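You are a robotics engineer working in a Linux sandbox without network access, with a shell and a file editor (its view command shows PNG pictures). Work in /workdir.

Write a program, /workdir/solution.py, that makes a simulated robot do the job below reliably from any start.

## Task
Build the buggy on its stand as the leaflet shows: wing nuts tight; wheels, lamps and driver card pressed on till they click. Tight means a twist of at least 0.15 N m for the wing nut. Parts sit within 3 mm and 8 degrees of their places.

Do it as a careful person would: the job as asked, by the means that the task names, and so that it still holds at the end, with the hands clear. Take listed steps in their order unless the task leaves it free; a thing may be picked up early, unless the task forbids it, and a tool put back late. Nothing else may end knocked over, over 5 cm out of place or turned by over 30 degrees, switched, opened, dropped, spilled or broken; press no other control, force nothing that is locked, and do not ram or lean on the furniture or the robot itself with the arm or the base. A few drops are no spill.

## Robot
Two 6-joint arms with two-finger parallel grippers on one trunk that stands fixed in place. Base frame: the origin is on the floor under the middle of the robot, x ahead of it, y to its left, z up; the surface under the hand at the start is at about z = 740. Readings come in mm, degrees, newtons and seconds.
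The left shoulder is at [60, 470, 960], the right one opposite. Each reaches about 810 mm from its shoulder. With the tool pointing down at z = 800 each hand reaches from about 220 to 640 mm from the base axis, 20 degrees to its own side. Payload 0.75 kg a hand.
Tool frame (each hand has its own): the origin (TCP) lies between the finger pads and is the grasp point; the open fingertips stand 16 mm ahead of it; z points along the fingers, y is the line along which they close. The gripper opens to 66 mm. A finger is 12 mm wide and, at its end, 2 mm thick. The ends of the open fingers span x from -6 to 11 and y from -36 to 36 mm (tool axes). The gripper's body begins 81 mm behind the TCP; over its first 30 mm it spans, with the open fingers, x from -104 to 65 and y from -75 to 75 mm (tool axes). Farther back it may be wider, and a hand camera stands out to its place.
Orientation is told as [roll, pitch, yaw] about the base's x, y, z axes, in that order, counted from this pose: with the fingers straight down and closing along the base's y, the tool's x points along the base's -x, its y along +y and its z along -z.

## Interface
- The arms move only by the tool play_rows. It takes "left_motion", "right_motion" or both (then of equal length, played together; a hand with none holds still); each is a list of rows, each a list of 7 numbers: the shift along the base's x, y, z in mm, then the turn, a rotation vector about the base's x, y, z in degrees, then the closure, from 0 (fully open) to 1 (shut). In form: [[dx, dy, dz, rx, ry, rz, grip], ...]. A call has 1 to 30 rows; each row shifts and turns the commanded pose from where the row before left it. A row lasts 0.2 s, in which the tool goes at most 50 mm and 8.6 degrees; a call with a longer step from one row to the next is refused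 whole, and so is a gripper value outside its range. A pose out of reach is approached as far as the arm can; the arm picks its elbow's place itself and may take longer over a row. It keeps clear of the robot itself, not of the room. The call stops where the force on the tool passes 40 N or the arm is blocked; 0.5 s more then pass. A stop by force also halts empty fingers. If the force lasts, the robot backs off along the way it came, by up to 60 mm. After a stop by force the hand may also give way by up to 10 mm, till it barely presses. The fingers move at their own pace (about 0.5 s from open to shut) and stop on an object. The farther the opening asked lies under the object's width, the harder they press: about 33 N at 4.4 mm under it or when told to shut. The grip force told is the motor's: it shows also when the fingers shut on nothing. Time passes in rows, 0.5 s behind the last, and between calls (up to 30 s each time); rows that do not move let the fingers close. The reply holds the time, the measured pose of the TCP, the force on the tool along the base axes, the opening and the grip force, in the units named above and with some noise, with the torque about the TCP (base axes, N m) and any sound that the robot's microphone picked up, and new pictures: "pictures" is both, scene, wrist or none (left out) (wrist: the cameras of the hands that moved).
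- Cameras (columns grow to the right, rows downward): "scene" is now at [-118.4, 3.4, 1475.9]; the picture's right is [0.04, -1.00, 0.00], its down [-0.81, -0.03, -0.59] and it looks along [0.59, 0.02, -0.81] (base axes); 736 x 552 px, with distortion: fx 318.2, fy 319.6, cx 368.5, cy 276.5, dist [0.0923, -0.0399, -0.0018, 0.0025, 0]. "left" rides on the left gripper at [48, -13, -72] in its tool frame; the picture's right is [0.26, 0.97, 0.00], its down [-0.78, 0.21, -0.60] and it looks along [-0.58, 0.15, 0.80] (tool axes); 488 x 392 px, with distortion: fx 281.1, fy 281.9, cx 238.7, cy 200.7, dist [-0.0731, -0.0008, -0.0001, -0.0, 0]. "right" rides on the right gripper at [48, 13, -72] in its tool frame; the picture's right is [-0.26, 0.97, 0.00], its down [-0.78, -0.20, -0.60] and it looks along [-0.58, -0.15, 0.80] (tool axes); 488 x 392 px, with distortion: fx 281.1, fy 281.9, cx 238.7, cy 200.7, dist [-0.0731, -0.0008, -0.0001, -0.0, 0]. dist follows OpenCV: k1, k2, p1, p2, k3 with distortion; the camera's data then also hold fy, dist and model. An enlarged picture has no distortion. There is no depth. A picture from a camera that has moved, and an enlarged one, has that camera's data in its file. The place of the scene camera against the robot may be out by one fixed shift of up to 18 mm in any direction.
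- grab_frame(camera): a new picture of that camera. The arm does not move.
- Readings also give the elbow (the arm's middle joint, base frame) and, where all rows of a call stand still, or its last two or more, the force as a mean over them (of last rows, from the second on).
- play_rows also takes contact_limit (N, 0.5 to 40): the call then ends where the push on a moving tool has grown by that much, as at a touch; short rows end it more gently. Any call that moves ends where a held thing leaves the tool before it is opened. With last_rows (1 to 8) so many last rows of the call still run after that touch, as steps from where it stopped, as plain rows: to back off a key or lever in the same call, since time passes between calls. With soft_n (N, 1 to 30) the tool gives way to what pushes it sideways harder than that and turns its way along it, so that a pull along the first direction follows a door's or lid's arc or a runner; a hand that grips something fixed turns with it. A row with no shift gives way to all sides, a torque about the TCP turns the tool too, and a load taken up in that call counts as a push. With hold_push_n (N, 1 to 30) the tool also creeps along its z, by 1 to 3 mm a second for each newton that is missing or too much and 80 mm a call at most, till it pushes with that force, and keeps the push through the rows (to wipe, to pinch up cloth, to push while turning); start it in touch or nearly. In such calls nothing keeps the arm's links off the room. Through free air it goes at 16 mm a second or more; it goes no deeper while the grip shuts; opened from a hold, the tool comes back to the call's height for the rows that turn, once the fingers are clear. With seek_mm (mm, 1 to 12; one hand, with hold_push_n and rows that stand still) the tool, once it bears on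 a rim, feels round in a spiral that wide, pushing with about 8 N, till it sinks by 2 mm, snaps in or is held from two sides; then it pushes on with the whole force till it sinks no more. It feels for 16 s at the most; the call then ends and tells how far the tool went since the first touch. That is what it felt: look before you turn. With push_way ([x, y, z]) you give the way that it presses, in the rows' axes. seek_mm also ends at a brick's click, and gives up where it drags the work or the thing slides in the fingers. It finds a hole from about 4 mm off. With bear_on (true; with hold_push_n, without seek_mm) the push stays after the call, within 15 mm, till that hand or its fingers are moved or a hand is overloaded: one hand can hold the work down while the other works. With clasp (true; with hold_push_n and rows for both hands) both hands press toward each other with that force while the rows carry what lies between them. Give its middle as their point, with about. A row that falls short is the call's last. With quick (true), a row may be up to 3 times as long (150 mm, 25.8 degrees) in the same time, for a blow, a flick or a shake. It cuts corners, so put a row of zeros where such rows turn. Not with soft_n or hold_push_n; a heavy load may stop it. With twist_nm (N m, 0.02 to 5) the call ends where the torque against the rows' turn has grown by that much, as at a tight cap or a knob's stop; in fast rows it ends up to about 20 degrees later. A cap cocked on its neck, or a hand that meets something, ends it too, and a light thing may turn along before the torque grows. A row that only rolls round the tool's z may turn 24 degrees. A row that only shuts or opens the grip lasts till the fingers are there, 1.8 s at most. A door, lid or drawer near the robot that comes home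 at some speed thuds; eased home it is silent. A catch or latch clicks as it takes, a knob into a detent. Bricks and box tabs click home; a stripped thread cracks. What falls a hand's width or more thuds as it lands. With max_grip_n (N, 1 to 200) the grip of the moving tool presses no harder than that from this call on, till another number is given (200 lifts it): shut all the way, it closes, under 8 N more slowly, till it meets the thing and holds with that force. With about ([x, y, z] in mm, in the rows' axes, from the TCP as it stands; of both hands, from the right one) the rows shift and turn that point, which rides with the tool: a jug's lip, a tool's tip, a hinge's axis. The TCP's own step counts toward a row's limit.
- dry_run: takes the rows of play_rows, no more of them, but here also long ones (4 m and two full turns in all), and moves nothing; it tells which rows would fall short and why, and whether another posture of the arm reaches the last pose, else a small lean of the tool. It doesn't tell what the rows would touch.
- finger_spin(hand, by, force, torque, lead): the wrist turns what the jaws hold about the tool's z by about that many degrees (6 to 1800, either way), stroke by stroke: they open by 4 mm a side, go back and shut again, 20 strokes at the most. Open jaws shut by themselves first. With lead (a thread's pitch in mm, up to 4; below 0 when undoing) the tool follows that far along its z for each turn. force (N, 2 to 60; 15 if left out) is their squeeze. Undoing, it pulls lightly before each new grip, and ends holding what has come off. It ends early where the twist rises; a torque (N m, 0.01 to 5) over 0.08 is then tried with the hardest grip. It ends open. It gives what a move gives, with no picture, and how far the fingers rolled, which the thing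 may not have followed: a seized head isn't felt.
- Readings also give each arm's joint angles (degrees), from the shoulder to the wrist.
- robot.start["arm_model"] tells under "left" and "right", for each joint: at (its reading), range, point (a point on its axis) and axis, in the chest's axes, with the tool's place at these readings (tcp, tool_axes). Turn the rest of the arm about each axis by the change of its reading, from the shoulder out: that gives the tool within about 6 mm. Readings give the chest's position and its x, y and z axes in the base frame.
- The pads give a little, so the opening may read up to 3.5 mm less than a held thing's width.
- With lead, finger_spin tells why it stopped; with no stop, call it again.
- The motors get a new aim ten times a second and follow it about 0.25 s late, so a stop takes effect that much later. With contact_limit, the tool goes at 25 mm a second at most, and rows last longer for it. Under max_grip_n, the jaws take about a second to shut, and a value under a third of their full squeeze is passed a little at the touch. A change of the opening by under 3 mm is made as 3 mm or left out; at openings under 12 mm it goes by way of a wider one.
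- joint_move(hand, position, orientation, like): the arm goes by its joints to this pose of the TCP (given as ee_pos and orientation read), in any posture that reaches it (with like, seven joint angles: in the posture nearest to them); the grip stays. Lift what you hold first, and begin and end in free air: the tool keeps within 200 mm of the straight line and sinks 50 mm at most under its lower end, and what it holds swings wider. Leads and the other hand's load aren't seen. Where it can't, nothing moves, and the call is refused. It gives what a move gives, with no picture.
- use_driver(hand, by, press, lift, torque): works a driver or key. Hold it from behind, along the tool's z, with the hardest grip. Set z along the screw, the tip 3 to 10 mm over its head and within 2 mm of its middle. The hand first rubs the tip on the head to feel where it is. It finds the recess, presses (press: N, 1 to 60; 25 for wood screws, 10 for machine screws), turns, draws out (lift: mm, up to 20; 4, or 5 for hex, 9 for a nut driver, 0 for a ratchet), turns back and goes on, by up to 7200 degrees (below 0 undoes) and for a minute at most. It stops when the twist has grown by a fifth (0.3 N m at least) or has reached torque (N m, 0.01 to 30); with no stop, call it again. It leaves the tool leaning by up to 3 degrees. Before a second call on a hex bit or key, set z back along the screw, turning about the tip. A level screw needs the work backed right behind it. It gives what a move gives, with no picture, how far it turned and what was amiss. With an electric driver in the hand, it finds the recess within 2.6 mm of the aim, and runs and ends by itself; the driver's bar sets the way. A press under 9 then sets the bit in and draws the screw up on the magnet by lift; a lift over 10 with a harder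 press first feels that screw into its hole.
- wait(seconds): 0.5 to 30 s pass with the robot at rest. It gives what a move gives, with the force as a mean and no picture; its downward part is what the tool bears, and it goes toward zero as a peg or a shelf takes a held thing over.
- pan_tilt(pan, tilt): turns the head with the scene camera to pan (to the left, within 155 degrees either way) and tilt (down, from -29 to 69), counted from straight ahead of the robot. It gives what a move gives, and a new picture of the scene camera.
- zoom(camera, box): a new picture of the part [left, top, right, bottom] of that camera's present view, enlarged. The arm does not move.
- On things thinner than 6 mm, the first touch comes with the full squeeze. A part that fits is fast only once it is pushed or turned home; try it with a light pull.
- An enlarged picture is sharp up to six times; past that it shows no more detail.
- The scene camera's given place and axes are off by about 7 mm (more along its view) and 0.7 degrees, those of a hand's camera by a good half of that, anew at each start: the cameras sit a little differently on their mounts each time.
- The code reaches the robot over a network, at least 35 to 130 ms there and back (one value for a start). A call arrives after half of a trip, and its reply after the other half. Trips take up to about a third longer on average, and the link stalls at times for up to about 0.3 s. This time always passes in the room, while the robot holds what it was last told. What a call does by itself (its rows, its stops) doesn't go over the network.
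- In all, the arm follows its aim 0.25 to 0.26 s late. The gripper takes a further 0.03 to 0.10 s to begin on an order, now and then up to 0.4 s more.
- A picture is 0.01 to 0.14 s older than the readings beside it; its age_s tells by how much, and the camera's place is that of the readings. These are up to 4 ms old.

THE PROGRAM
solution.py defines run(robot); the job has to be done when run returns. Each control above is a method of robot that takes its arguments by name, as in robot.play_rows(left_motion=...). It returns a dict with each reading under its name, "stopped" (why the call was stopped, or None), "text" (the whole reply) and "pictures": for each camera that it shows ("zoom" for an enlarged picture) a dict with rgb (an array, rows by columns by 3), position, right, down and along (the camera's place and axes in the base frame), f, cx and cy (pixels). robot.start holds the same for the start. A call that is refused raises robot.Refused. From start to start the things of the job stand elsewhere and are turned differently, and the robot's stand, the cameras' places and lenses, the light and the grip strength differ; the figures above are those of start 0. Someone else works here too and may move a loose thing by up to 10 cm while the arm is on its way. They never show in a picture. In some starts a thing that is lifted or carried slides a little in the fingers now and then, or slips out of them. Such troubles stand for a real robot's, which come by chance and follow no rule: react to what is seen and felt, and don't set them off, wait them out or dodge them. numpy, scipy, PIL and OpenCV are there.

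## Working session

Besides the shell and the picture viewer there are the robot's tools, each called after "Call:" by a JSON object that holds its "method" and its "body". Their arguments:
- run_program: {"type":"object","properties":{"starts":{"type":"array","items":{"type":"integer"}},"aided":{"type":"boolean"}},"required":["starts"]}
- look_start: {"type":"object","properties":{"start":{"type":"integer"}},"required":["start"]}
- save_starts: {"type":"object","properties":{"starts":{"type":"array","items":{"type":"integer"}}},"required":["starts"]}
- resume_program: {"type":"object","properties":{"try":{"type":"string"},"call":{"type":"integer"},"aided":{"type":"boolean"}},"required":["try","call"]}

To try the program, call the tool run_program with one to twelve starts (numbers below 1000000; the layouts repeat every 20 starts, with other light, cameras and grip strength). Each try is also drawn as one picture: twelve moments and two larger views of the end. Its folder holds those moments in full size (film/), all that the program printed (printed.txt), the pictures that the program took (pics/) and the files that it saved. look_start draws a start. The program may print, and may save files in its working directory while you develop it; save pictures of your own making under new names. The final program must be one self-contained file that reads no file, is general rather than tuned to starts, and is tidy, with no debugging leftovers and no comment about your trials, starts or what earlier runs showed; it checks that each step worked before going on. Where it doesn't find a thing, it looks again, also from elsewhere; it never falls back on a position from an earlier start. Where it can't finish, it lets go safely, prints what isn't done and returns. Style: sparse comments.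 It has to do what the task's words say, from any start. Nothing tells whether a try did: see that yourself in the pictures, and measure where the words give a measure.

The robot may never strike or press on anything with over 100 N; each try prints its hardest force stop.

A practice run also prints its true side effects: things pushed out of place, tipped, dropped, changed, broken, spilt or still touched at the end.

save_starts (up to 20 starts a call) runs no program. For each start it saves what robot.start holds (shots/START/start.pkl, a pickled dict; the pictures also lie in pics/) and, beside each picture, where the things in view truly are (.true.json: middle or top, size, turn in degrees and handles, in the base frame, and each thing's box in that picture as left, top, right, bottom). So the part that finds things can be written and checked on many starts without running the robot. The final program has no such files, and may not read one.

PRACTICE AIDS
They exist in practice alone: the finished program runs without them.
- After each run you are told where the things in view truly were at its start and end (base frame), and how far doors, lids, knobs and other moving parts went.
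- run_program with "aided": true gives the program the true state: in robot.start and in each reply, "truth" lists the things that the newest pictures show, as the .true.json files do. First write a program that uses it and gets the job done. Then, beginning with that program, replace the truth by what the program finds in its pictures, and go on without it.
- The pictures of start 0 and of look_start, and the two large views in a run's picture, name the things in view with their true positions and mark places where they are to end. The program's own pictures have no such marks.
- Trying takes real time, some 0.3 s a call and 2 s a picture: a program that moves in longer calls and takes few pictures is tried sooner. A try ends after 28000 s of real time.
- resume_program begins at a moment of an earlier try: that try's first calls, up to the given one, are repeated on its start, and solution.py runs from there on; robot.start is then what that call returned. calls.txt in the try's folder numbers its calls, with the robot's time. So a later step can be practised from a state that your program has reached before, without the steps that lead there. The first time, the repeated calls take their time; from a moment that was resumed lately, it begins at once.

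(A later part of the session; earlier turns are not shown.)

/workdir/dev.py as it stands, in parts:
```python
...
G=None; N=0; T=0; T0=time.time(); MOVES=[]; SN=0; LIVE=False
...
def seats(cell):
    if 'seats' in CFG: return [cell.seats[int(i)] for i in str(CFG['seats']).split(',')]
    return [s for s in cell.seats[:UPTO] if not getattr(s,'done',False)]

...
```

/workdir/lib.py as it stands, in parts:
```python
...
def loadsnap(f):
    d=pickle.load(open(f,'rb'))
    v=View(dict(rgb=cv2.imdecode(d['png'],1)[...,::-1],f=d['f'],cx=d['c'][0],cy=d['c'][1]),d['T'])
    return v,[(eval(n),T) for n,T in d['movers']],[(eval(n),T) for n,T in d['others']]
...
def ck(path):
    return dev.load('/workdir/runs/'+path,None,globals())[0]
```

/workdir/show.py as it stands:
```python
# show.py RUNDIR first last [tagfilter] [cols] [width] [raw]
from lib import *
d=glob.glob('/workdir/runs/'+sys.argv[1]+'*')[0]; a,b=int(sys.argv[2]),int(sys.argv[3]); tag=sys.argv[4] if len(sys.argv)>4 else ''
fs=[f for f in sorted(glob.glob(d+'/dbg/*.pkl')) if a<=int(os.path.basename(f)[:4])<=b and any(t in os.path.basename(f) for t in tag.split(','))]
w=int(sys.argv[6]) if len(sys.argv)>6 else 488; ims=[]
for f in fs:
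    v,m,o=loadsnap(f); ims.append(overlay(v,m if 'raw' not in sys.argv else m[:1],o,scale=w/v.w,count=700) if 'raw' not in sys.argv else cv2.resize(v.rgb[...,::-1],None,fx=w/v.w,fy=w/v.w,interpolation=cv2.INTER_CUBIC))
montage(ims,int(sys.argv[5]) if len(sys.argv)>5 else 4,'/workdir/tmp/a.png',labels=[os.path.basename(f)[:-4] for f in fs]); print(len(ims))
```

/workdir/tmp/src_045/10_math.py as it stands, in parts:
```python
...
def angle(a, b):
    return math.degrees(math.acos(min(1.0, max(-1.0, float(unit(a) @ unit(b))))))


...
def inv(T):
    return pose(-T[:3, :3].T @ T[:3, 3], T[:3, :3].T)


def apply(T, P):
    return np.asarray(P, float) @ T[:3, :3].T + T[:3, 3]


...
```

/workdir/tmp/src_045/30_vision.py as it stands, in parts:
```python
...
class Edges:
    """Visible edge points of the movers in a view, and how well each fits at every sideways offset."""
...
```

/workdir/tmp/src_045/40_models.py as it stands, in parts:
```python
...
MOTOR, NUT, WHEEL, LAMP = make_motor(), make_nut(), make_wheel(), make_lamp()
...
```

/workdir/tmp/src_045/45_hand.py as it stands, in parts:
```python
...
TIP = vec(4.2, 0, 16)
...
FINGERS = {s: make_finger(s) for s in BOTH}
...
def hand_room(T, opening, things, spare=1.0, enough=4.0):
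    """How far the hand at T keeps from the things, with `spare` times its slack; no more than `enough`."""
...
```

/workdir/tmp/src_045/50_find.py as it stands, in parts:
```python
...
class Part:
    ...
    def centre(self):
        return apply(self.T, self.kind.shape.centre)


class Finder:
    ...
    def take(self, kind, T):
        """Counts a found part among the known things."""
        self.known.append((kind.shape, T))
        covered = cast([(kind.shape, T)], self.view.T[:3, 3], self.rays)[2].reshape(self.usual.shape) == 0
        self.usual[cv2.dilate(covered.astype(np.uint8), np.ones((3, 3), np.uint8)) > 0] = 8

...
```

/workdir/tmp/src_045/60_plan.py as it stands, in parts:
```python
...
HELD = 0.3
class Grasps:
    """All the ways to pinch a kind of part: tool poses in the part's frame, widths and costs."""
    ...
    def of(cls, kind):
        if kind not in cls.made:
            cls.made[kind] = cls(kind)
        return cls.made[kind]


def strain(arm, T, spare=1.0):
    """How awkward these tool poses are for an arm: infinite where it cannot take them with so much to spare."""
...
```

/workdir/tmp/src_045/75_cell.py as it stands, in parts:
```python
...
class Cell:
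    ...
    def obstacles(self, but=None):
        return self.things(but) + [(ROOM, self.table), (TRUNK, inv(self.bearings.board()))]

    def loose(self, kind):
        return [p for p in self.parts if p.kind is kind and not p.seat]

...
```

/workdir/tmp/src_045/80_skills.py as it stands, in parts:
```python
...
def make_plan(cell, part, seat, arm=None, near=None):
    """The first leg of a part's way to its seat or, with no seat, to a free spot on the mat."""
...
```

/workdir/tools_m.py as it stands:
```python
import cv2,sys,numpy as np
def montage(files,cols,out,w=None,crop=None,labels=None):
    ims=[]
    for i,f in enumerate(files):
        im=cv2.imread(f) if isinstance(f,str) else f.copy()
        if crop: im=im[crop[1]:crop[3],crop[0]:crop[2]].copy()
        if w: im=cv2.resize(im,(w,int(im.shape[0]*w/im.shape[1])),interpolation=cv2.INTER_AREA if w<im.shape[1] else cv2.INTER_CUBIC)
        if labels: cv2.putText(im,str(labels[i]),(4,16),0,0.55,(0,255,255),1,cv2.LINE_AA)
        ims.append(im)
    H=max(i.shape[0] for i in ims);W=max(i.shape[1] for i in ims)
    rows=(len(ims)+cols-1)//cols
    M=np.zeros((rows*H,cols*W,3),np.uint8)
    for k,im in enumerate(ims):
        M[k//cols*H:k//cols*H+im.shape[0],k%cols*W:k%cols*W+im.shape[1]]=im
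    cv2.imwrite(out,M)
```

```bash
cd /workdir; awk '$1>=125' runs/045_start63/log.txt | grep -vE " (look|key|chassis) " | cut -c1-170 | head -90
```

```text
126 183s load [0.1 0.0 -0.1 -0.0 -0.5 -0.2] 0.67 166.04 0.22
126 183s load [0.2 0.1 -0.3 0.1 -1.0 -0.2] 0.68 167.69 0.49
126 183s    seen aside [0.4 0.5 0.0] h [-5.8 -5.9] turn [0.1 -0.1 0.0] F [3.1 7.0 5.7]
126 183s ENTERED rear right motor 0
126 183s CHECKPOINT entered real 333
128 186s CHECKPOINT in rear right motor real 336
129 186s PLACED rear right motor [0.2 0.2 0.0 1.1 -0.1 0.0] out 0.01 0.64 153.13
129 186s CHECKPOINT DONE rear right motor took 31 real 338
129 186s leg motor left 1.19 True lean 7.53 open 34.70 [0.0 0.0 1.0]
132 197s part motor [0.3 -0.0 -0.1 -0.0 -0.1 -0.3] 0.76 140.67 0 True 1.06
134 198s part motor [-0.1 0.2 -0.2 0.3 -0.1 -0.2] 0.76 173.29 0 True 1.06
138 202s pinch off [0.1 -0.2 0.9 -0.1 -0.0 0.0]
139 203s width 17.70 18.70
141 204s load [0.2 -0.1 0.8 -0.2 -0.3 -0.0] 0.80 176.64 0.83
142 208s STOP stopped in row 11 (left hand): the held thing left the tool; the commanded pose is now the measured one
144 209s TROUBLE the motor slipped out of the fingers
150 215s survey [('motor', 0.78), ('_', 0.57), ('_', 0.49), ('_', 0.47), ('wheel', 0.76), ('wheel', 0.74), ('wheel', 0.7), ('wheel', 0.69), ('clamp bar', 0.73), ('clamp b
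150 215s leg motor left 1.22 True lean 19.55 open 34.70 [0.0 0.0 1.0]
152 233s part motor [-3.3 7.5 -0.4 -2.4 -0.1 -6.4] 0.33 133.17 0 False 0.44
152 233s part motor [11.2 1.5 2.0 5.0 2.1 -3.9] 0.11 140.18 0.03 False 0.20
152 233s part motor [-3.2 7.6 -0.4 -1.6 -0.8 -6.3] 0.32 134.59 0.03 False 0.44
152 233s part motor [-3.2 7.9 -0.6 0.6 -1.4 -6.7] 0.34 135.07 0.03 False 0.48
152 233s part motor [-4.2 3.3 1.0 6.9 3.5 -6.7] 0.33 132.54 0.03 False 0.43
152 233s part motor [-4.4 1.9 0.4 7.4 3.7 -7.2] 0.29 137.80 0.03 False 0.39
152 233s part motor [-4.4 -5.2 -1.2 -0.1 -3.5 -4.2] 0.21 131.72 0.03 False 0.29
152 233s part motor [-3.4 6.4 -0.3 20.4 -2.0 -7.3] 0.35 143.08 0.03 False 0.49
152 233s part motor [-3.4 6.4 -0.6 21.2 -2.6 -8.2] 0.36 142.13 0.03 False 0.51
154 238s part motor [-3.0 8.2 -0.5 -2.4 -0.6 -6.0] 0.40 79.03 0 False 0.56
154 238s part motor [8.8 7.6 -0.4 -0.8 -0.4 -2.1] 0.15 77.86 0.03 False 0.26
154 238s part motor [-3.0 8.5 -0.7 -0.7 -0.9 -5.7] 0.40 80.81 0.03 False 0.57
154 238s part motor [-3.0 8.4 -0.5 -1.0 -0.2 -5.7] 0.41 78.34 0.03 False 0.56
154 238s part motor [-3.8 3.3 0.8 0.5 1.2 -6.5] 0.27 78.88 0.03 False 0.41
154 238s part motor [-3.1 -11.7 -0.4 1.3 -0.4 9.3] 0.23 77.13 0.03 False 0.32
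154 238s part motor [-4.5 -4.8 -0.2 -0.2 -1.1 -6.5] 0.22 74.36 0.03 False 0.32
154 238s part motor [-3.2 5.5 0.5 24.6 -3.1 -8.1] 0.45 87.15 0.03 False 0.61
154 238s part motor [-3.2 5.5 0.4 24.6 -3.1 -8.2] 0.45 86.14 0.03 False 0.61
154 238s part motor [-3.3 4.7 1.7 115.3 -6.7 -18.3] 0.62 87.15 0.10 False 0.82
154 238s part motor [-3.3 4.7 1.7 115.3 -6.7 -18.3] 0.62 87.15 0.10 False 0.82
154 238s TROUBLE there is no way to take the motor
159 249s survey [('motor', 0.78), ('_', 0.48), ('_', 0.47), ('wheel', 0.76), ('wheel', 0.74), ('wheel', 0.71), ('wheel', 0.69), ('_', 0.56), ('clamp bar', 0.72), ('clamp 
161 267s part motor [-0.6 -0.6 -0.6 1.3 -0.3 0.6] 0.68 98.62 0 False 0.91
161 267s part motor [0.0 -0.3 -2.0 1.7 -0.5 0.2] 0.67 97.14 0.03 False 0.93
161 267s part motor [0.0 -0.3 -2.0 1.7 -0.5 0.2] 0.66 96.61 0.03 False 0.92
161 267s part motor [-0.4 -0.5 -0.9 1.4 -0.2 0.5] 0.67 97.73 0.03 False 0.90
161 267s part motor [-0.4 -0.5 -0.9 1.5 -0.2 0.5] 0.67 97.69 0.03 False 0.90
164 278s part motor [0.3 0.1 -0.1 -0.1 -0.0 -0.1] 0.73 85.87 0 True 1.03
164 278s part motor [0.2 0.1 -0.1 -0.2 -0.1 -0.2] 0.72 88.64 0.03 True 1.02
164 278s part motor [0.2 0.1 -0.1 -0.2 -0.1 -0.2] 0.73 88.64 0.03 True 1.03
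164 278s part motor [0.2 0.1 -0.1 -0.2 -0.1 -0.2] 0.72 88.64 0.03 True 1.02
164 278s part motor [0.2 0.1 -0.1 -0.2 -0.1 -0.3] 0.72 88.64 0.03 True 1.02
164 278s TROUBLE no motor is to be had
169 288s survey [('motor', 0.8), ('_', 0.49), ('_', 0.46), ('wheel', 0.76), ('wheel', 0.75), ('wheel', 0.71), ('wheel', 0.69), ('clamp bar', 0.73), ('clamp bar', 0.72), (
171 304s part motor [0.2 0.0 -0.4 -0.2 0.2 0.1] 0.69 98.45 0 False 0.92
171 304s part motor [0.2 0.2 -0.7 -1.0 -0.3 -0.2] 0.65 97.10 0.03 False 0.89
171 304s part motor [0.2 0.2 -0.7 -0.8 -0.3 -0.2] 0.65 97.40 0.03 False 0.89
171 304s part motor [0.2 -1.2 -3.8 -153.1 8.1 11.0] 0.52 73.14 0.10 False 0.74
171 304s part motor [0.5 -0.9 -3.7 -153.3 6.0 12.7] 0.49 72.40 0.10 False 0.73
174 316s part motor [0.2 0.1 -0.1 -0.1 -0.0 -0.1] 0.74 86.55 0 True 1.04
174 316s part motor [0.2 0.1 -0.1 -0.1 -0.1 -0.1] 0.74 87.95 0.03 True 1.04
174 316s part motor [0.2 0.1 -0.1 -0.1 -0.1 -0.1] 0.74 87.95 0.03 True 1.04
174 316s part motor [0.2 0.1 -0.1 -0.1 -0.1 -0.1] 0.74 87.95 0.03 True 1.04
174 316s part motor [0.2 0.1 -0.1 -0.1 -0.1 -0.1] 0.74 87.95 0.03 True 1.04
174 316s TROUBLE no motor is to be had
179 325s survey [('motor', 0.79), ('_', 0.55), ('_', 0.49), ('wheel', 0.75), ('wheel', 0.74), ('wheel', 0.71), ('wheel', 0.69), ('clamp bar', 0.73), ('clamp bar', 0.71), 
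181 342s part motor [0.1 0.0 -0.2 0.3 -0.0 -0.1] 0.68 96.98 0 False 0.94
181 342s part motor [0.0 -0.0 -0.2 0.1 -0.2 -0.2] 0.69 96.81 0.03 False 0.94
181 342s part motor [0.0 0.0 -0.2 -0.1 -0.3 -0.2] 0.69 96.81 0.03 False 0.93
181 342s part motor [0.1 -1.0 -2.5 -151.4 5.6 13.8] 0.44 70.02 0.10 False 0.63
181 342s part motor [0.1 -1.3 -2.7 -151.9 4.7 13.6] 0.45 71.07 0.10 False 0.66
184 353s part motor [0.2 0.1 -0.1 -0.1 -0.0 -0.1] 0.73 91.14 0 True 1.03
184 353s part motor [0.2 0.1 -0.1 -0.2 -0.1 -0.1] 0.74 90.74 0.03 True 1.04
184 353s part motor [0.2 0.1 -0.1 -0.2 -0.1 -0.1] 0.74 90.74 0.03 True 1.04
184 353s part motor [0.2 0.1 -0.1 -0.2 -0.1 -0.1] 0.74 90.74 0.03 True 1.04
184 353s part motor [0.2 0.1 -0.1 -0.2 -0.1 -0.1] 0.74 90.74 0.03 True 1.04
184 353s TROUBLE no motor is to be had
189 363s survey [('motor', 0.78), ('_', 0.55), ('_', 0.49), ('_', 0.47), ('wheel', 0.75), ('wheel', 0.74), ('wheel', 0.7), ('wheel', 0.7), ('_', 0.7), ('clamp bar', 0.72)
191 380s part motor [0.2 0.2 -0.2 0.0 -0.2 -0.3] 0.69 99.54 0 False 0.92
191 380s part motor [0.0 0.2 -0.1 -0.7 -0.6 -0.4] 0.63 99.31 0.03 False 0.85
191 380s part motor [0.1 0.2 -0.0 -0.4 -0.3 -0.5] 0.67 98.60 0.03 False 0.87
191 380s part motor [0.2 -0.9 -2.9 -152.8 6.8 12.7] 0.47 71.13 0.10 False 0.71
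191 380s part motor [0.2 -0.9 -2.5 -153.3 5.9 13.8] 0.48 72.52 0.10 False 0.72
194 392s part motor [0.3 0.1 -0.1 -0.1 -0.0 -0.0] 0.75 88.17 0 True 1.05
194 392s part motor [0.3 0.1 -0.1 -0.1 -0.1 -0.0] 0.74 89.57 0.03 True 1.04
194 392s part motor [0.3 0.1 -0.1 -0.1 -0.1 0.0] 0.73 89.57 0.03 True 1.03
194 392s part motor [0.3 0.1 -0.1 -0.1 -0.1 0.0] 0.73 89.57 0.03 True 1.03
194 392s part motor [0.3 0.1 -0.1 -0.1 -0.1 -0.0] 0.74 89.57 0.03 True 1.04
194 392s TROUBLE no motor is to be had
199 402s survey [('motor', 0.79), ('_', 0.5), ('_', 0.47), ('wheel', 0.75), ('wheel', 0.73), ('wheel', 0.68), ('wheel', 0.68), ('clamp bar', 0.73), ('clamp bar', 0.72), (
201 419s part motor [0.1 -0.0 -0.3 0.4 -0.2 0.2] 0.67 96.25 0 False 0.93
201 419s part motor [-0.2 -0.1 0.3 -0.2 -0.3 0.1] 0.64 95.16 0.03 False 0.88
```

```bash
cd /workdir; ls runs/045_start63/dbg | sed -n '/015[0-9]\|016[0-9]/p' | tr '\n' ' '; ./r show.py 045_start63 152 164 part 2 600; ls runs/045_start63/ck_*
```

```text
0150_survey.pkl 0152_part.pkl 0154_part.pkl 0159_survey.pkl 0161_part.pkl 0164_part.pkl 0169_survey.pkl 4
runs/045_start63/ck_102.pkl
runs/045_start63/ck_104.pkl
runs/045_start63/ck_105.pkl
runs/045_start63/ck_126.pkl
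runs/045_start63/ck_128.pkl
runs/045_start63/ck_129.pkl
runs/045_start63/ck_204.pkl
runs/045_start63/ck_31.pkl
runs/045_start63/ck_73.pkl
```

View /workdir/tmp/a.png

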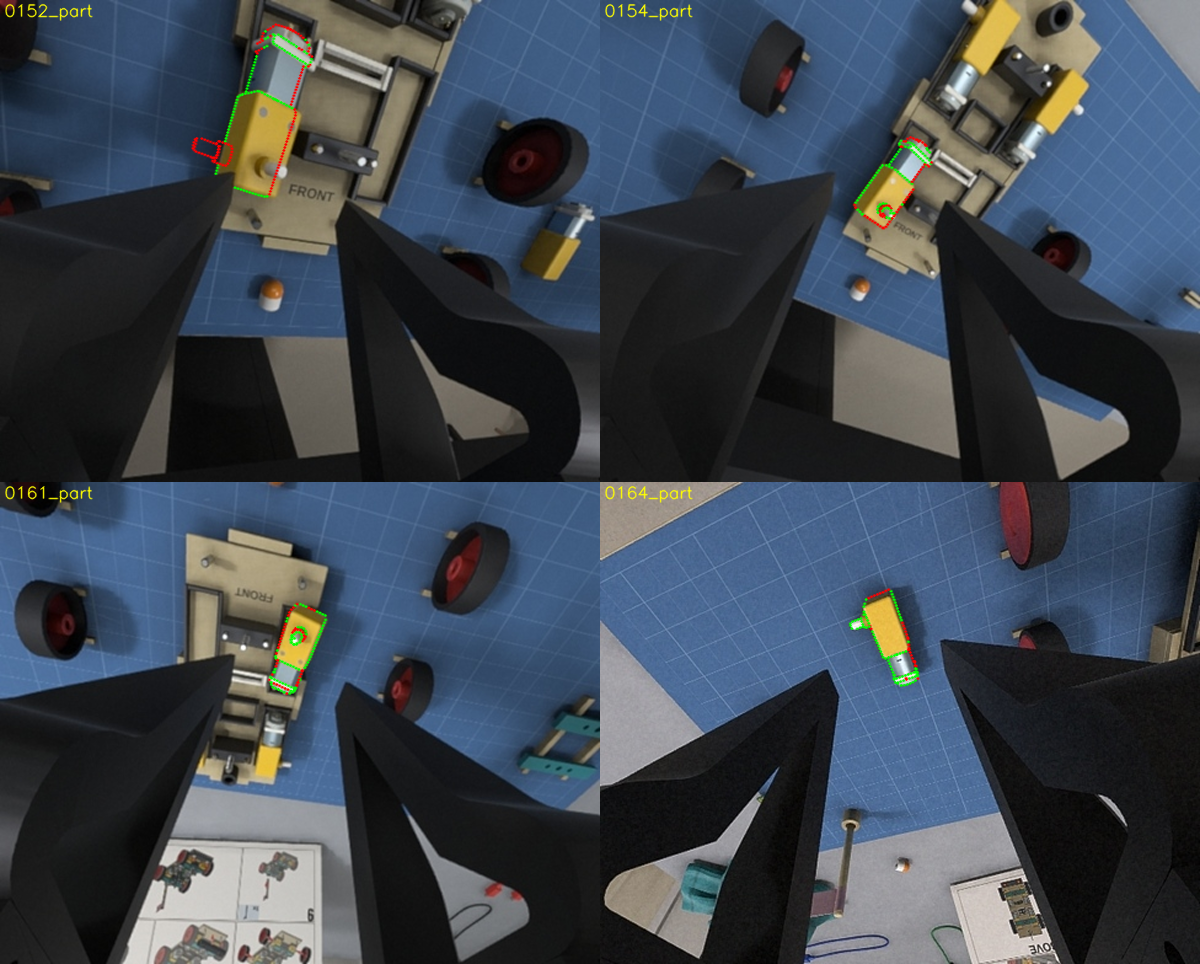

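```bash
cd /workdir; cat > t84.py <<'E'
from lib import *
cell=ck('045_start63/ck_204.pkl'); seat=cell.seats[2]
for p in cell.loose(MOTOR): print(p.T, p.sure)
p=max(cell.loose(MOTOR),key=lambda p:p.centre[2])
things=cell.obstacles(p); G=Grasps.of(MOTOR)
for arm in cell.arms:
    res=[]
    for k,g in enumerate(G.G):
        T=p.T@g; s=float(strain(arm,T,HELD))
        if np.isfinite(s):
            res.append((hand_room(T,G.width[k]+5,things,HELD),s,G.width[k],apply(g,TIP),angle(T[:3,2],-Z)))
    res.sort(key=lambda r:-r[0])
    print(arm.name,len(res))
    for r in res[:8]: print('  ',np.round(r[:3],2),r[3],round(r[4]))
import time
for s in (seat,None):
    t=time.time(); leg=make_plan(cell,p,s); print(leg and (leg.arm.name,leg.cost,leg.last,leg.take.room),time.time()-t)
print(len(cell.failures))
E
./r t84.py; sed -n 100,160p src/40_models.py
```

```text
[[  0.99   0.1   -0.13 -47.57]
 [ -0.1   -0.28  -0.95  37.62]
 [ -0.13   0.95  -0.27  38.02]
 [  0.     0.     0.     1.  ]] 1
[[   1.     -0.     -0.    -77.15]
 [  -0.     -1.     -0.   -226.67]
 [  -0.      0.     -1.     11.14]
 [   0.      0.      0.      1.  ]] 1
left 167
   [-2.22  9.86 22.4 ] [19.73 -1.    0.  ] 54
   [-2.36  0.77 22.4 ] [19.85 -0.77  0.  ] 61
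   [-2.67  0.61 22.4 ] [19.73 -1.    0.  ] 54
   [-2.93  0.35 22.4 ] [19.41 -1.41  0.  ] 40
   [-3.02  3.28 22.4 ] [18. -2.  0.] 18
   [-3.15  1.96 22.4 ] [19.22 -1.59  0.  ] 33
   [-3.16  6.39 22.4 ] [19.59 -1.22  0.  ] 47
   [-3.21  3.91 22.4 ] [18. -2.  0.] 18
right 13
   [-2.22 11.59 22.4 ] [19.73 -1.    0.  ] 54
   [-2.67  2.46 22.4 ] [19.73 -1.    0.  ] 54
   [-2.93  1.89 22.4 ] [19.41 -1.41  0.  ] 40
   [-3.15  3.97 22.4 ] [19.22 -1.59  0.  ] 33
   [-3.16  7.9  22.4 ] [19.59 -1.22  0.  ] 47
   [-3.24  2.09 22.4 ] [19.22 -1.59  0.  ] 33
   [-3.3   3.65 22.4 ] [19.   -1.73  0.  ] 27
   [-3.35  2.01 22.4 ] [19.59 -1.22  0.  ] 47
None 1.2705879211425781
('left', np.float64(12.489252250702762), True, 0.7387951760924452) 4.975743293762207
0


def make_plank(name, hx, hy, hz, holes, colour):
    solids = [block(0, 0, hx, hy, -hz, hz, colour)] + [rod((0, y), r, -hz - 0.02, hz + 0.02, HOLE, sides=16) for y, r in holes]
    pinches = [((0, y, 0), X, 2 * hx, 1.5) for y in (0, 8, -8, 20, -20, 32, -32)] + [((0, 0, 0), Z, 2 * hz, 1.5)]
    pinches += [((0, y, 0), unit(vec(hx, 0, z)), 2 * math.hypot(hx, hz), 2.5) for y in (0, hy - 7, 7 - hy) for z in (-hz, hz)]
    return Kind(name, solids, [np.eye(3), rot(Y * 90), rot(Y * 34)], 2, pinches,
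                [np.eye(3), rot(X * 180), rot(Y * 180), rot(Z * 180)], keys=[(0, y, 0) for y, _ in holes[-2:]])


def make_nut():
    wing = [(5, 1.2), (7, 1.2), (14, 7.2), (14, 15), (10.2, 16), (4.2, 7.2)]
    solids = [rod((0, 0), 5.8, 0, 7.2, STEEL, sides=16), rod((0, 0), 2.8, -0.02, 7.22, STEEL, sides=16)]
    solids += [prism([(s * x, z) for x, z in wing], -1.2, 1.2, STEEL, 'y') for s in BOTH]
    rests = [np.eye(3), rot(X * 90), rot(X * 113), rot(Y * 130.6)]
    pinches = [((0, 0, 10.5), X, 28, 0.7), ((0, 0, 4.5), Y, 11.2, 0.5)]
    return Kind('wing nut', solids, rests, 2, pinches, turns(Z, 180), shiny=True, spikes=[(s * 12, 0, 14, 1.5) for s in BOTH])


def make_wheel():
    solids = [rod((0, 0), 6.8, -8.9, 8.8, RED, 'y', sides=16), rod((0, 0), 22.4, 5.5, 8.9, RED, 'y', sides=32),
              rod((0, 0), 3.2, -8.92, -8.8, (60, 18, 20), 'y', sides=12, trust=0.5)]
    for k in range(12):
        t = (k + np.linspace(0, 1, 4)) * 30 * RAD
        arc = np.c_[np.cos(t), np.sin(t)]
        solids.append(prism(np.r_[arc * 26.05, arc[[3, 0]] * 22.3], -7.8, 7.8, TYRE, 'y', curved=True))
    return Kind('wheel', solids, [rot(X * -90), np.eye(3), rot(X * 87)], 1, [((0, 0, 0), X, 52, 4)], turns(Y, 15), axis=Y)


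def make_lamp():
    solids = [rod((0, 0), 6.9, 0, 8.85, (198, 196, 192)),
              lathe((0, 0), [(6.85, 8.85), (6.5, 12), (5.55, 15), (3.6, 17), (1, 17.8)], AMBER, sides=16)]
    pinches = [((0, 0, 7.5), Y, 14, 1.5), ((0, 0, 8.9), Z, 17.8, 2.5)]
    return Kind('lamp', solids, [np.eye(3), rot(Y * 90)], 2, pinches, turns(Z, 15), axis=Z)


def make_card():
    solids = [block(0, 0, 0.8, 15, 0, 42.2, GREEN), block(0, 0, 6, 10, 22, 39.9, (66, 66, 72))]
    solids += [block(0, k * 4.08, 0.83, 1.3, 0.9, 9.1, GOLD, trust=0.5) for k in range(-3, 4)]
    pinches = [((0, 0, 31), X, 12, 1.5)] + [((0, 0, z), Y, 30, past) for z in (31, 24) for past in (0.7, 2, 3.6)]
    return Kind('driver card', solids, [rot(Y * 90), rot(Y * 103), rot(X * 90)], 1, pinches, turns(Z, 180),
                keys=[(0, 15, 0), (0, -15, 0)], shiny=True, spikes=[(0, s * 14, 41.3, 0.8) for s in BOTH])


def make_battery():
    solids = [rounded(-8.65, 8.65, 13.1, 0, 44.3, 0.65, (30, 36, 48)), block(0, 0, 8.68, 12.4, 30.8, 43.6, (30, 115, 70))]
    solids += [rod((0, s * 6.5), 3.4, 44.3, 47.7, (130, 128, 126), sides=12) for s in BOTH]
    pinches = [((0, 0, z), axis, width, 1) for z in (24, 36) for axis, width in ((X, 17.4), (Y, 26.2))]
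    return Kind('battery', solids, [np.eye(3), rot(Y * 90), rot(X * 90)], 3, pinches, turns(Z, 180),
                keys=[(0, 13, 0), (0, -13, 0)], shiny=True)


def make_mast():
    solids = [rod((0, 0), 4, 0, 104.5, (135, 122, 92), sides=16), rod((0, 0), 4.05, 82, 102, PINK, sides=16, trust=0.4),
              box(4, 30, -0.5, 0.5, 82, 102, PINK)]
    pinches = [((0, 0, z), R @ X, 8, 3) for z in (36, 66) for R in turns(Z, 15, 180)]
    pinches += [((0, 0, z), X, 8, past) for z in (50, 66) for past in (1.5, 0.3, -1)]
    spikes = [(0, 0, z, 4) for z in range(4, 104, 4)] + [(x, 0, z, 0.5) for x in (12, 21, 30) for z in (82, 92, 102)]
    return Kind('flag mast', solids, [rot(X * 90), rot(X * -90), np.eye(3)], 2, pinches, spikes=spikes)
```

```bash
cd /workdir; awk '$1>=328 && $1<=441' runs/045_start50/log.txt | grep -vE " (key|chassis|load) " | cut -c1-190 | head -80
```

```text
328 505s look left [-0.3 0.1 -0.4 -0.0 0.0 -0.0] [0.3 0.2 0.3 0.1 0.1 0.1] 0.54 223.86 0
328 505s    seen aside [-0.0 0.1 0.0] h [-6.0] turn [1.4 -0.3 0.0] F [-8.7 5.9 5.1]
328 505s ENTERED rear wing nut 0
328 505s CHECKPOINT entered real 912
330 507s CHECKPOINT in rear wing nut real 915
331 507s look left [0.1 -0.1 -0.4 0.0 -0.0 0.0] [0.4 0.4 0.3 0.1 0.1 0.1] 0.57 289.89 0
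331 507s PLACED rear wing nut [0.2 0.2 5.3 0.8 -0.5 0.3] out 5.42 0.71 95.56
332 512s spanner left lean 10
334 512s look left [15.7 7.3 0.0 0.0 -0.1 0.2] [8.0 8.1 0.6 0.2 0.2 1.6] 0.64 372.58 6
334 512s nut [55.0 0.1 33.3] turned 0.10 tilt 1.28 0.79 1 height 5.42
335 515s came [0.2 0.3 1.0]
335 515s engaged [0.2 0.3 1.0 0.2 0.2 0.0]
336 525s rolled -49.92 157.96 off [2.3 2.4 0.0] w 15.80 twist 0.12 over 7.95
340 530s look left [-3.4 0.5 -0.9 0.1 -0.2 0.1] [0.8 0.8 0.6 0.2 0.2 0.2] 0.65 325.88 0
340 530s nut [55.2 -0.5 32.6] turned -30.22 tilt 1.75 0.78 1 height 4.93
342 533s came [2.0 1.2 1.9]
346 536s engaged [-0.2 -0.2 0.4 -0.1 0.0 0.0]
347 542s rolled -35.06 158.42 off [3.2 1.1 4.3] w 15.80 twist 0.14 over 11.81
350 546s look left [-1.5 1.1 -0.0 -0.0 -0.0 -0.0] [0.7 0.7 0.6 0.2 0.2 0.2] 0.64 333.21 0
350 546s nut [55.2 -0.6 32.7] turned -31.78 tilt 1.77 0.81 1 height 4.38
352 550s came [0.8 0.0 2.5]
355 552s engaged [-1.1 0.7 -0.3 0.5 0.4 -0.0]
356 558s rolled -33.07 158.90 off [5.0 0.8 4.5] w 15.80 twist 0.11 over 11.85
359 563s look left [-1.0 0.5 0.2 -0.0 -0.0 -0.0] [0.6 0.6 0.6 0.2 0.2 0.2] 0.69 320.89 0
359 563s nut [55.0 -0.5 32.7] turned -33.48 tilt 1.45 0.83 1 height 4.05
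361 566s came [0.9 -0.4 2.8]
363 568s engaged [0.6 0.0 0.9 0.2 0.2 -0.0]
364 574s rolled -31.51 158.97 off [2.8 0.9 -3.0] w 15.50 twist 0.07 over 4.22
367 578s look left [-0.9 -0.3 -0.4 0.1 -0.1 -0.0] [0.6 0.6 0.6 0.2 0.2 0.2] 0.66 329.21 0
367 578s nut [55.1 0.1 26.9] turned 11.54 tilt 2.42 0.70 1 height 3.82
368 581s came [-2.8 -3.6 13.2]
375 588s came [-2.5 -4.3 13.0]
382 595s came [-2.1 -5.3 13.2]
388 601s TROUBLE the fingers do not get round the rear wing nut
393 607s survey [('wheel', 0.76), ('wheel', 0.76), ('wheel', 0.72), ('wheel', 0.7), ('driver card', 0.81), ('_', 0.47), ('lamp', 0.9), ('lamp', 0.82), ('flag mast', 0.77), ('battery', 0.72),
393 607s CHECKPOINT in rear wing nut real 1081
394 607s look left [-1.4 0.3 0.4 0.1 0.2 -0.0] [1.1 0.7 0.6 0.2 0.2 0.2] 0.59 523.78 0
394 607s PLACED rear wing nut [-0.0 -0.0 0.0 0.0 0.0 0.0] out 0.00 0.00 0
394 607s PLACED rear wing nut [-0.0 -0.0 4.0 0.0 0.0 0.0] out 4.00 0.00 0
394 607s PLACED rear wing nut [-0.0 -0.0 8.0 0.0 0.0 0.0] out 8.00 0.00 0
394 607s PLACED rear wing nut [-0.0 -0.0 12.0 0.0 0.0 0.0] out 12.00 0.00 0
396 618s look left [3.2 1.2 -1.7 -0.1 -0.1 -0.2] [0.6 0.7 0.5 0.2 0.2 0.2] 0.45 391.50 0
396 618s PLACED rear wing nut [-0.1 -0.4 3.1 1.0 -2.4 -1.5] out 3.44 0.54 56.22
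396 618s PLACED rear wing nut [0.3 0.2 4.2 0.1 -1.2 -1.2] out 4.34 0.54 53.93
396 618s PLACED rear wing nut [0.1 0.7 5.1 -0.0 -1.9 -1.7] out 5.38 0.52 55.87
396 618s PLACED rear wing nut [0.5 -0.3 15.8 1.0 1.6 0.6] out 15.98 0.42 58.40
397 621s spanner left lean 10
398 621s look left [-4.2 0.2 0.4 0.2 0.1 0.1] [0.6 0.6 0.5 0.2 0.2 0.2] 0.56 275.48 0
398 621s nut [54.9 -0.3 33.2] turned -64.42 tilt 0.70 0.71 5 height 3.44
400 625s came [3.3 4.0 -7.5]
402 627s engaged [-0.7 0.2 -1.1 0.0 0.2 -0.1]
403 636s rolled -13.32 159.59 off [2.0 2.2 -6.8] w 15.50 twist 0.12 over 0.23
407 640s look left [-0.6 -0.6 -0.3 0.1 -0.2 0.1] [0.6 0.6 0.5 0.2 0.2 0.2] 0.62 328.46 0
407 640s nut [55.1 -0.3 32.3] turned -56.55 tilt 1.25 0.74 3 height 3.42
409 644s came [1.7 2.3 9.9]
414 648s engaged [0.7 1.1 -1.0 0.1 0.2 0.4]
415 653s rolled -8.02 159.40 off [1.4 0.9 -3.5] w 15.50 twist 0.12 over 3.43
419 658s look left [-0.4 -0.1 -0.3 0.1 -0.2 0.1] [0.6 0.6 0.5 0.2 0.2 0.2] 0.67 335.97 0
419 658s nut [55.0 -0.2 32.5] turned -57.20 tilt 1.08 0.75 3 height 3.32
421 662s came [2.1 0.4 7.8]
428 668s came [1.7 -1.6 13.5]
435 675s came [2.2 -1.4 11.2]
441 680s TROUBLE the fingers do not get round the rear wing nut
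```

```bash
cd /workdir; grep -E "mount|one" runs/045_start50/log.txt | cut -c1-100; ./r show.py 045_start50 334 441 nut 3 500; awk '$1>=441' runs/045_start50/log.txt | grep -E " (nut|came|engaged|rolled|TROUBLE|STOP|SLID)" | cut -c1-150 | head -70
```

```text
16 29s mount left [-0.3 -0.7 -5.0 0.2 -0.2 0.3] 0.94
16 29s    one [0.0 -0.0 -0.0 -0.0 0.0 -0.0] 0.94 1339.00
16 29s    one [0.0 -0.0 0.0 0.0 0.0 0.0] 0.94 1339.00
16 29s    one [0.0 -0.0 -0.0 -0.0 0.0 -0.0] 0.94 1339.00
16 29s    one [-0.0 0.0 -0.0 -0.0 -0.0 -0.0] 0.94 1339.00
24 33s mount right [-2.6 -1.2 5.7 0.3 -0.4 -0.3] 0.93
24 33s    one [0.0 0.0 0.0 0.0 0.0 0.0] 0.93 1044.00
24 33s    one [-0.0 0.0 0.0 0.0 -0.0 0.0] 0.93 1044.00
24 33s    one [-0.0 -0.0 -0.0 0.0 -0.0 0.0] 0.93 1045.00
24 33s    one [-0.0 0.0 0.0 0.0 -0.0 0.0] 0.93 1047.00
8
441 680s TROUBLE the fingers do not get round the rear wing nut
447 687s survey [('wheel', 0.77), ('wheel', 0.77), ('wheel', 0.72), ('_', 0.71), ('wheel', 0.7), ('driver card', 0.81), ('_', 0.43), ('lamp', 0.9), ('
447 687s CHECKPOINT in rear wing nut real 1198
448 687s PLACED rear wing nut [0.0 0.0 0.0 0.0 0.0 0.0] out 0.00 0.00 0
448 687s PLACED rear wing nut [0.0 0.0 4.0 0.0 0.0 0.0] out 4.00 0.00 0
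448 687s PLACED rear wing nut [0.0 0.0 8.0 0.0 0.0 0.0] out 8.00 0.00 0
448 687s PLACED rear wing nut [0.0 0.0 12.0 0.0 0.0 0.0] out 12.00 0.00 0
450 698s PLACED rear wing nut [0.7 0.2 3.0 -0.7 0.5 1.7] out 3.02 0.65 75.17
453 701s nut [55.3 0.1 32.1] turned 0.22 tilt 1.38 0.74 1 height 3.02
454 704s came [-0.0 2.1 -6.2]
460 708s engaged [0.7 -0.0 2.4 -0.2 0.1 0.1]
461 717s rolled -7.62 158.52 off [4.8 0.6 8.6] w 15.50 twist 0.08 over 15.29
465 721s nut [55.4 0.3 31.5] turned -29.91 tilt 2.50 0.67 3 height 2.98
467 725s came [2.6 -0.6 6.8]
473 730s engaged [0.5 0.5 2.0 0.1 -0.0 0.2]
474 735s rolled -35.88 158.64 off [3.1 -0.2 7.2] w 15.50 twist 0.11 over 13.55
477 740s nut [55.3 -0.8 26.6] turned 17.91 tilt 3.47 0.65 1 height 2.69
478 742s came [-4.3 -5.4 7.4]
485 748s came [-4.2 -2.5 4.9]
492 754s came [-3.9 -2.5 4.1]
498 759s TROUBLE the fingers do not get round the rear wing nut
504 766s survey [('wheel', 0.76), ('wheel', 0.74), ('wheel', 0.72), ('wheel', 0.71), ('_', 0.44), ('driver card', 0.81), ('_', 0.45), ('lamp', 0.92), 
504 766s CHECKPOINT in rear wing nut real 1327
505 766s PLACED rear wing nut [0.0 -0.0 0.0 0.0 0.0 0.0] out 0.00 0.00 0
505 766s PLACED rear wing nut [0.0 -0.0 4.0 0.0 0.0 0.0] out 4.00 0.00 0
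505 766s PLACED rear wing nut [0.0 -0.0 8.0 0.0 0.0 0.0] out 8.00 0.00 0
505 766s PLACED rear wing nut [0.0 -0.0 12.0 0.0 0.0 0.0] out 12.00 0.00 0
507 776s PLACED rear wing nut [0.4 -0.7 3.2 -0.1 0.3 -0.3] out 3.27 0.44 79.80
507 776s PLACED rear wing nut [0.0 -0.0 4.4 0.2 0.0 -0.4] out 4.45 0.42 77.69
507 776s PLACED rear wing nut [-0.3 0.3 5.5 -0.4 0.0 0.3] out 5.51 0.42 79.27
507 776s PLACED rear wing nut [1.7 -0.3 16.3 2.4 2.3 -1.7] out 16.53 0.39 72.57
510 785s PLACED rear wing nut [0.5 1.1 2.1 0.1 0.3 -0.5] out 2.16 0.49 68.28
510 785s PLACED rear wing nut [-0.1 0.4 3.7 1.0 -0.5 -0.8] out 3.79 0.48 74.64
510 785s PLACED rear wing nut [-0.7 -0.2 5.1 1.3 -0.4 -1.1] out 5.26 0.48 68.93
510 785s PLACED rear wing nut [-0.6 -0.0 10.3 2.0 -2.8 2.1] out 10.70 0.40 71.57
514 794s nut [55.0 0.1 32.4] turned -87.15 tilt 1.47 0.82 5 height 2.16
516 798s came [-0.1 8.0 0.6]
523 805s came [-4.9 5.0 -3.6]
530 812s came [-2.4 3.5 4.6]
536 816s TROUBLE the fingers do not get round the rear wing nut
542 823s survey [('wheel', 0.75), ('wheel', 0.73), ('wheel', 0.71), ('wheel', 0.71), ('driver card', 0.81), ('_', 0.44), ('lamp', 0.92), ('lamp', 0.82
542 823s CHECKPOINT in rear wing nut real 1403
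543 823s PLACED rear wing nut [0.0 -0.0 0.0 0.0 0.0 0.0] out 0.00 0.00 0
543 823s PLACED rear wing nut [0.0 -0.0 4.0 0.0 0.0 0.0] out 4.00 0.00 0
543 823s PLACED rear wing nut [0.0 -0.0 8.0 0.0 0.0 0.0] out 8.00 0.00 0
543 823s PLACED rear wing nut [0.0 -0.0 12.0 0.0 0.0 0.0] out 12.00 0.00 0
545 834s PLACED rear wing nut [0.6 -0.1 3.2 0.8 -0.5 -1.7] out 3.26 0.78 70.98
548 838s nut [55.4 0.1 32.0] turned -1.65 tilt 1.22 0.73 1 height 3.26
549 840s came [1.3 0.6 -1.0]
552 842s engaged [-0.6 0.8 -0.5 0.3 -0.1 -0.2]
553 851s rolled 6.19 158.75 off [5.8 0.6 6.7] w 15.50 twist 0.15 over 13.78
557 855s nut [55.5 -0.1 31.9] turned 77.59 tilt 1.19 0.76 4 height 3.15
559 859s came [4.0 1.5 6.3]
566 865s came [3.4 1.1 5.4]
573 871s came [3.7 3.0 3.3]
579 876s TROUBLE the fingers do not get round the rear wing nut
585 883s survey [('wheel', 0.77), ('wheel', 0.74), ('wheel', 0.73), ('wheel', 0.73), ('driver card', 0.81), ('_', 0.48), ('_', 0.47), ('lamp', 0.92), 
585 883s CHECKPOINT in rear wing nut real 1508
586 883s PLACED rear wing nut [0.0 0.0 0.0 0.0 0.0 0.0] out 0.00 0.00 0
586 883s PLACED rear wing nut [0.0 0.0 4.0 0.0 0.0 0.0] out 4.00 0.00 0
586 883s PLACED rear wing nut [0.0 0.0 8.0 0.0 0.0 0.0] out 8.00 0.00 0
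586 883s PLACED rear wing nut [0.0 0.0 12.0 0.0 0.0 0.0] out 12.00 0.00 0
588 894s PLACED rear wing nut [0.4 -0.4 3.2 0.1 0.0 -0.4] out 3.21 0.72 75.87
591 898s nut [55.4 0.2 32.6] turned 0.30 tilt 0.51 0.72 1 height 3.21
592 901s came [-4.4 -0.0 -4.2]
593 902s engaged [-1.0 -1.1 -0.4 0.2 -0.1 0.0]
594 912s rolled -142.57 79.07 off [-2.3 0.5 2.9] w 15.50 twist 0.09 over 9.06
597 916s nut [55.8 0.1 33.2] turned -65.69 tilt 3.06 0.75 5 height 3.09
599 920s came [-0.3 0.3 -1.3]
599 920s engaged [-0.3 0.3 -1.3 0.1 0.3 -0.1]
```

View /workdir/tmp/a.png

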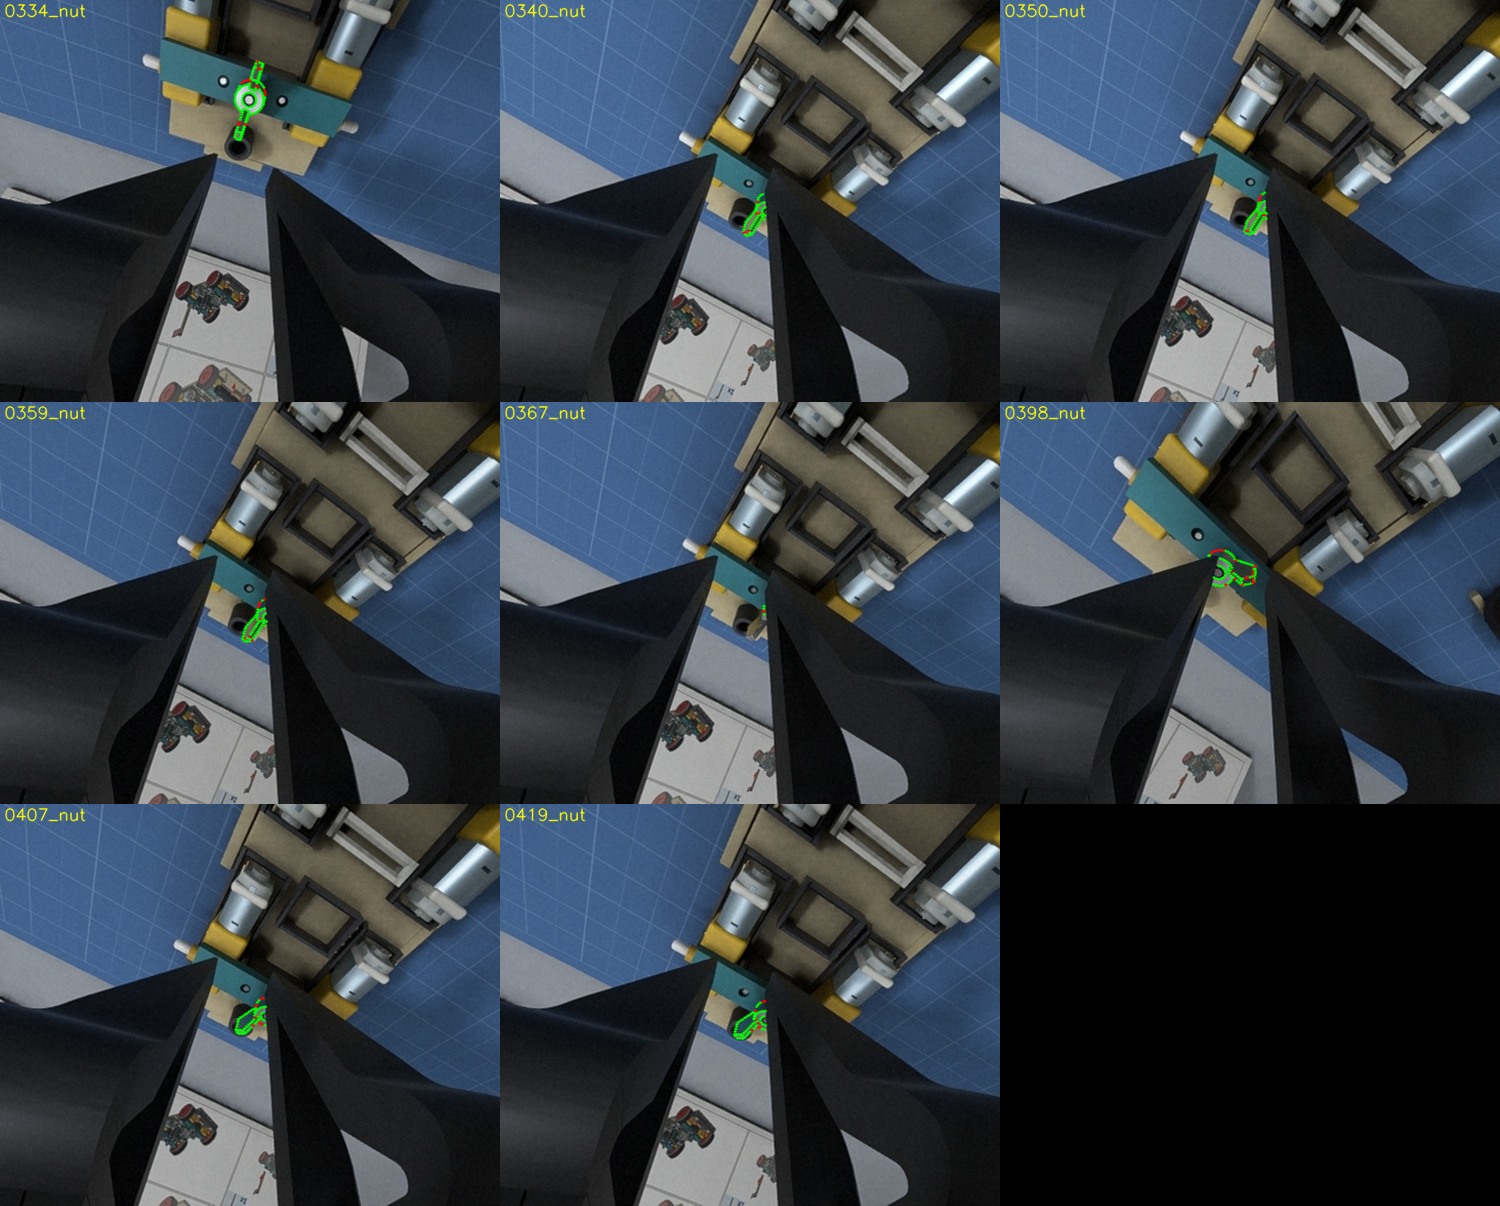

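```bash
cd /workdir; cat > t85.py <<'E'
from lib import *
for n in (306,330,393,447,504,542,585,666):
    c=ck('045_start50/ck_%d.pkl'%n); print(n,c.arms[0].play.x)
for r in ('045_start52','045_start54','039_start44','038_start40'):
    fs=sorted(glob.glob('/workdir/runs/'+r+'/ck_*'),key=lambda f:int(f.split('_')[-1][:-4]))
    for f in fs[len(fs)//3::len(fs)//3]:
        c=ck(r+'/'+f.split('/')[-1]); print(r,f[-9:],c.arms[0].play.x[6:],c.arms[1].play.x[6:])
for r in ('045_start50','045_start52','045_start54','039_start44'):
    out=[]
    for f in sorted(glob.glob('/workdir/runs/'+r+'/dbg/*_nut.pkl'))[:12]:
        v,m,o=loadsnap(f); F=[T for s,T in o if s in FINGERS.values()]; T=F[0].copy(); T[:3,3]=(F[0][:3,3]+F[1][:3,3])/2
        e=Edges(v,m,o,4,300)
        out.append('%s%d'%((apply(inv(T),m[0][1][:3,3])-TIP).round(0).astype(int),e.weight.sum() if e.n else 0))
    print(r,' '.join(out))
E
./r t85.py
```

```text
306 [-0.04 -0.34  0.12 -0.03 -0.08  0.17 -0.05  0.75  0.38  0.02  0.06  0.23]
330 [-0.01 -0.44 -0.04 -0.05  0.17  0.28 -0.05  0.75  0.38  0.02  0.06  0.22]
393 [-0.57  2.02  0.31 -0.13 -0.27  0.11 -0.06  0.79  0.36  0.03  0.08  0.22]
447 [ 0.01 -0.63  0.04 -0.13  0.09  0.15 -0.05  0.71  0.37  0.03  0.12  0.23]
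504 [-0.91  0.31  0.24 -0.23 -0.19 -0.02 -0.04  0.73  0.37  0.05  0.12  0.25]
542 [ 0.01 -0.93  0.36 -0.07 -0.15  0.14 -0.04  0.72  0.35  0.06  0.11  0.25]
585 [ 0.87 -0.31  0.57  0.4  -0.04  0.12 -0.03  0.74  0.36  0.07  0.11  0.26]
666 [-0.99 -0.01  0.01 -0.18  0.05  0.35 -0.03  0.74  0.35  0.1   0.12  0.26]
045_start52 k_182.pkl [0.23 0.76 0.36 0.08 0.07 0.28] [0.08 0.74 0.47 0.08 0.11 0.24]
045_start52 k_648.pkl [0.28 0.81 0.37 0.1  0.08 0.32] [0.07 0.77 0.43 0.08 0.1  0.25]
045_start52 k_862.pkl [0.27 0.81 0.38 0.11 0.08 0.32] [0.06 0.79 0.44 0.11 0.08 0.29]
045_start54 k_286.pkl [-0.18  0.72  0.35  0.11  0.12  0.28] [-0.08  0.74  0.46  0.09  0.06  0.2 ]
045_start54 k_809.pkl [-0.23  0.77  0.35  0.1   0.07  0.31] [-0.1   0.75  0.45  0.09  0.06  0.18]
045_start54 _1007.pkl [-0.24  0.76  0.35  0.1   0.07  0.31] [-0.13  0.75  0.46  0.11  0.07  0.19]
039_start44 k_200.pkl [0.18 0.73 0.49 0.11 0.13 0.29] [ 0.11  0.63  0.36 -0.02  0.09  0.29]
039_start44 k_820.pkl [0.25 0.78 0.46 0.12 0.12 0.31] [0.16 0.7  0.39 0.01 0.09 0.29]
039_start44 _1057.pkl [0.25 0.78 0.46 0.12 0.12 0.31] [0.18 0.7  0.39 0.06 0.09 0.26]
038_start40 k_191.pkl [0.22 0.74 0.35 0.13 0.1  0.3 ] [0.27 0.78 0.43 0.03 0.1  0.28]
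038_start40 k_661.pkl [0.27 0.8  0.35 0.14 0.11 0.31] [0.28 0.81 0.42 0.02 0.1  0.26]
038_start40 k_882.pkl [0.27 0.81 0.34 0.14 0.1  0.31] [0.28 0.78 0.43 0.03 0.08 0.26]
045_start50 [21 -2 31]123 [-24  20  21]47 [-22  21  20]46 [-23  20  17]49 [-24  24  24]5 [-1 -8  7]73 [-23  19  18]50 [-22  18  14]50 [15  2 28]109 [-23  13  24]75 [-21  21  25]9 [-2  1 21]89
045_start52 [ 4  3 27]109 [-4  3 24]106 [-5  4 24]107 [-6  4 23]106 [-6  4 23]113 [-6  3 23]105 [-6  4 28]103 [-7  4 23]104 [-6  5 23]102 [-6  5 24]103 [-5  5 25]103 [-7  3 24]96
045_start54 [ 3  5 29]99 [-4  4 26]99 [-5  5 34]95 [-8 -1 26]98 [-6  4 23]98 [-6  5 23]98 [-7  4 23]99 [-7  4 25]98 [-8  4 23]98 [-7  5 24]94 [-6  3 22]99 [-8  2 28]93
039_start44 [ 4  4 24]102 [-1  7 26]98 [-3  7 28]93 [-3  8 27]97 [-4  5 26]92 [-4  6 23]100 [-4  3 22]99 [-2  9 27]93 [-3  7 23]94 [-3  5 23]92 [-4  5 26]95 [-4  6 27]92
```

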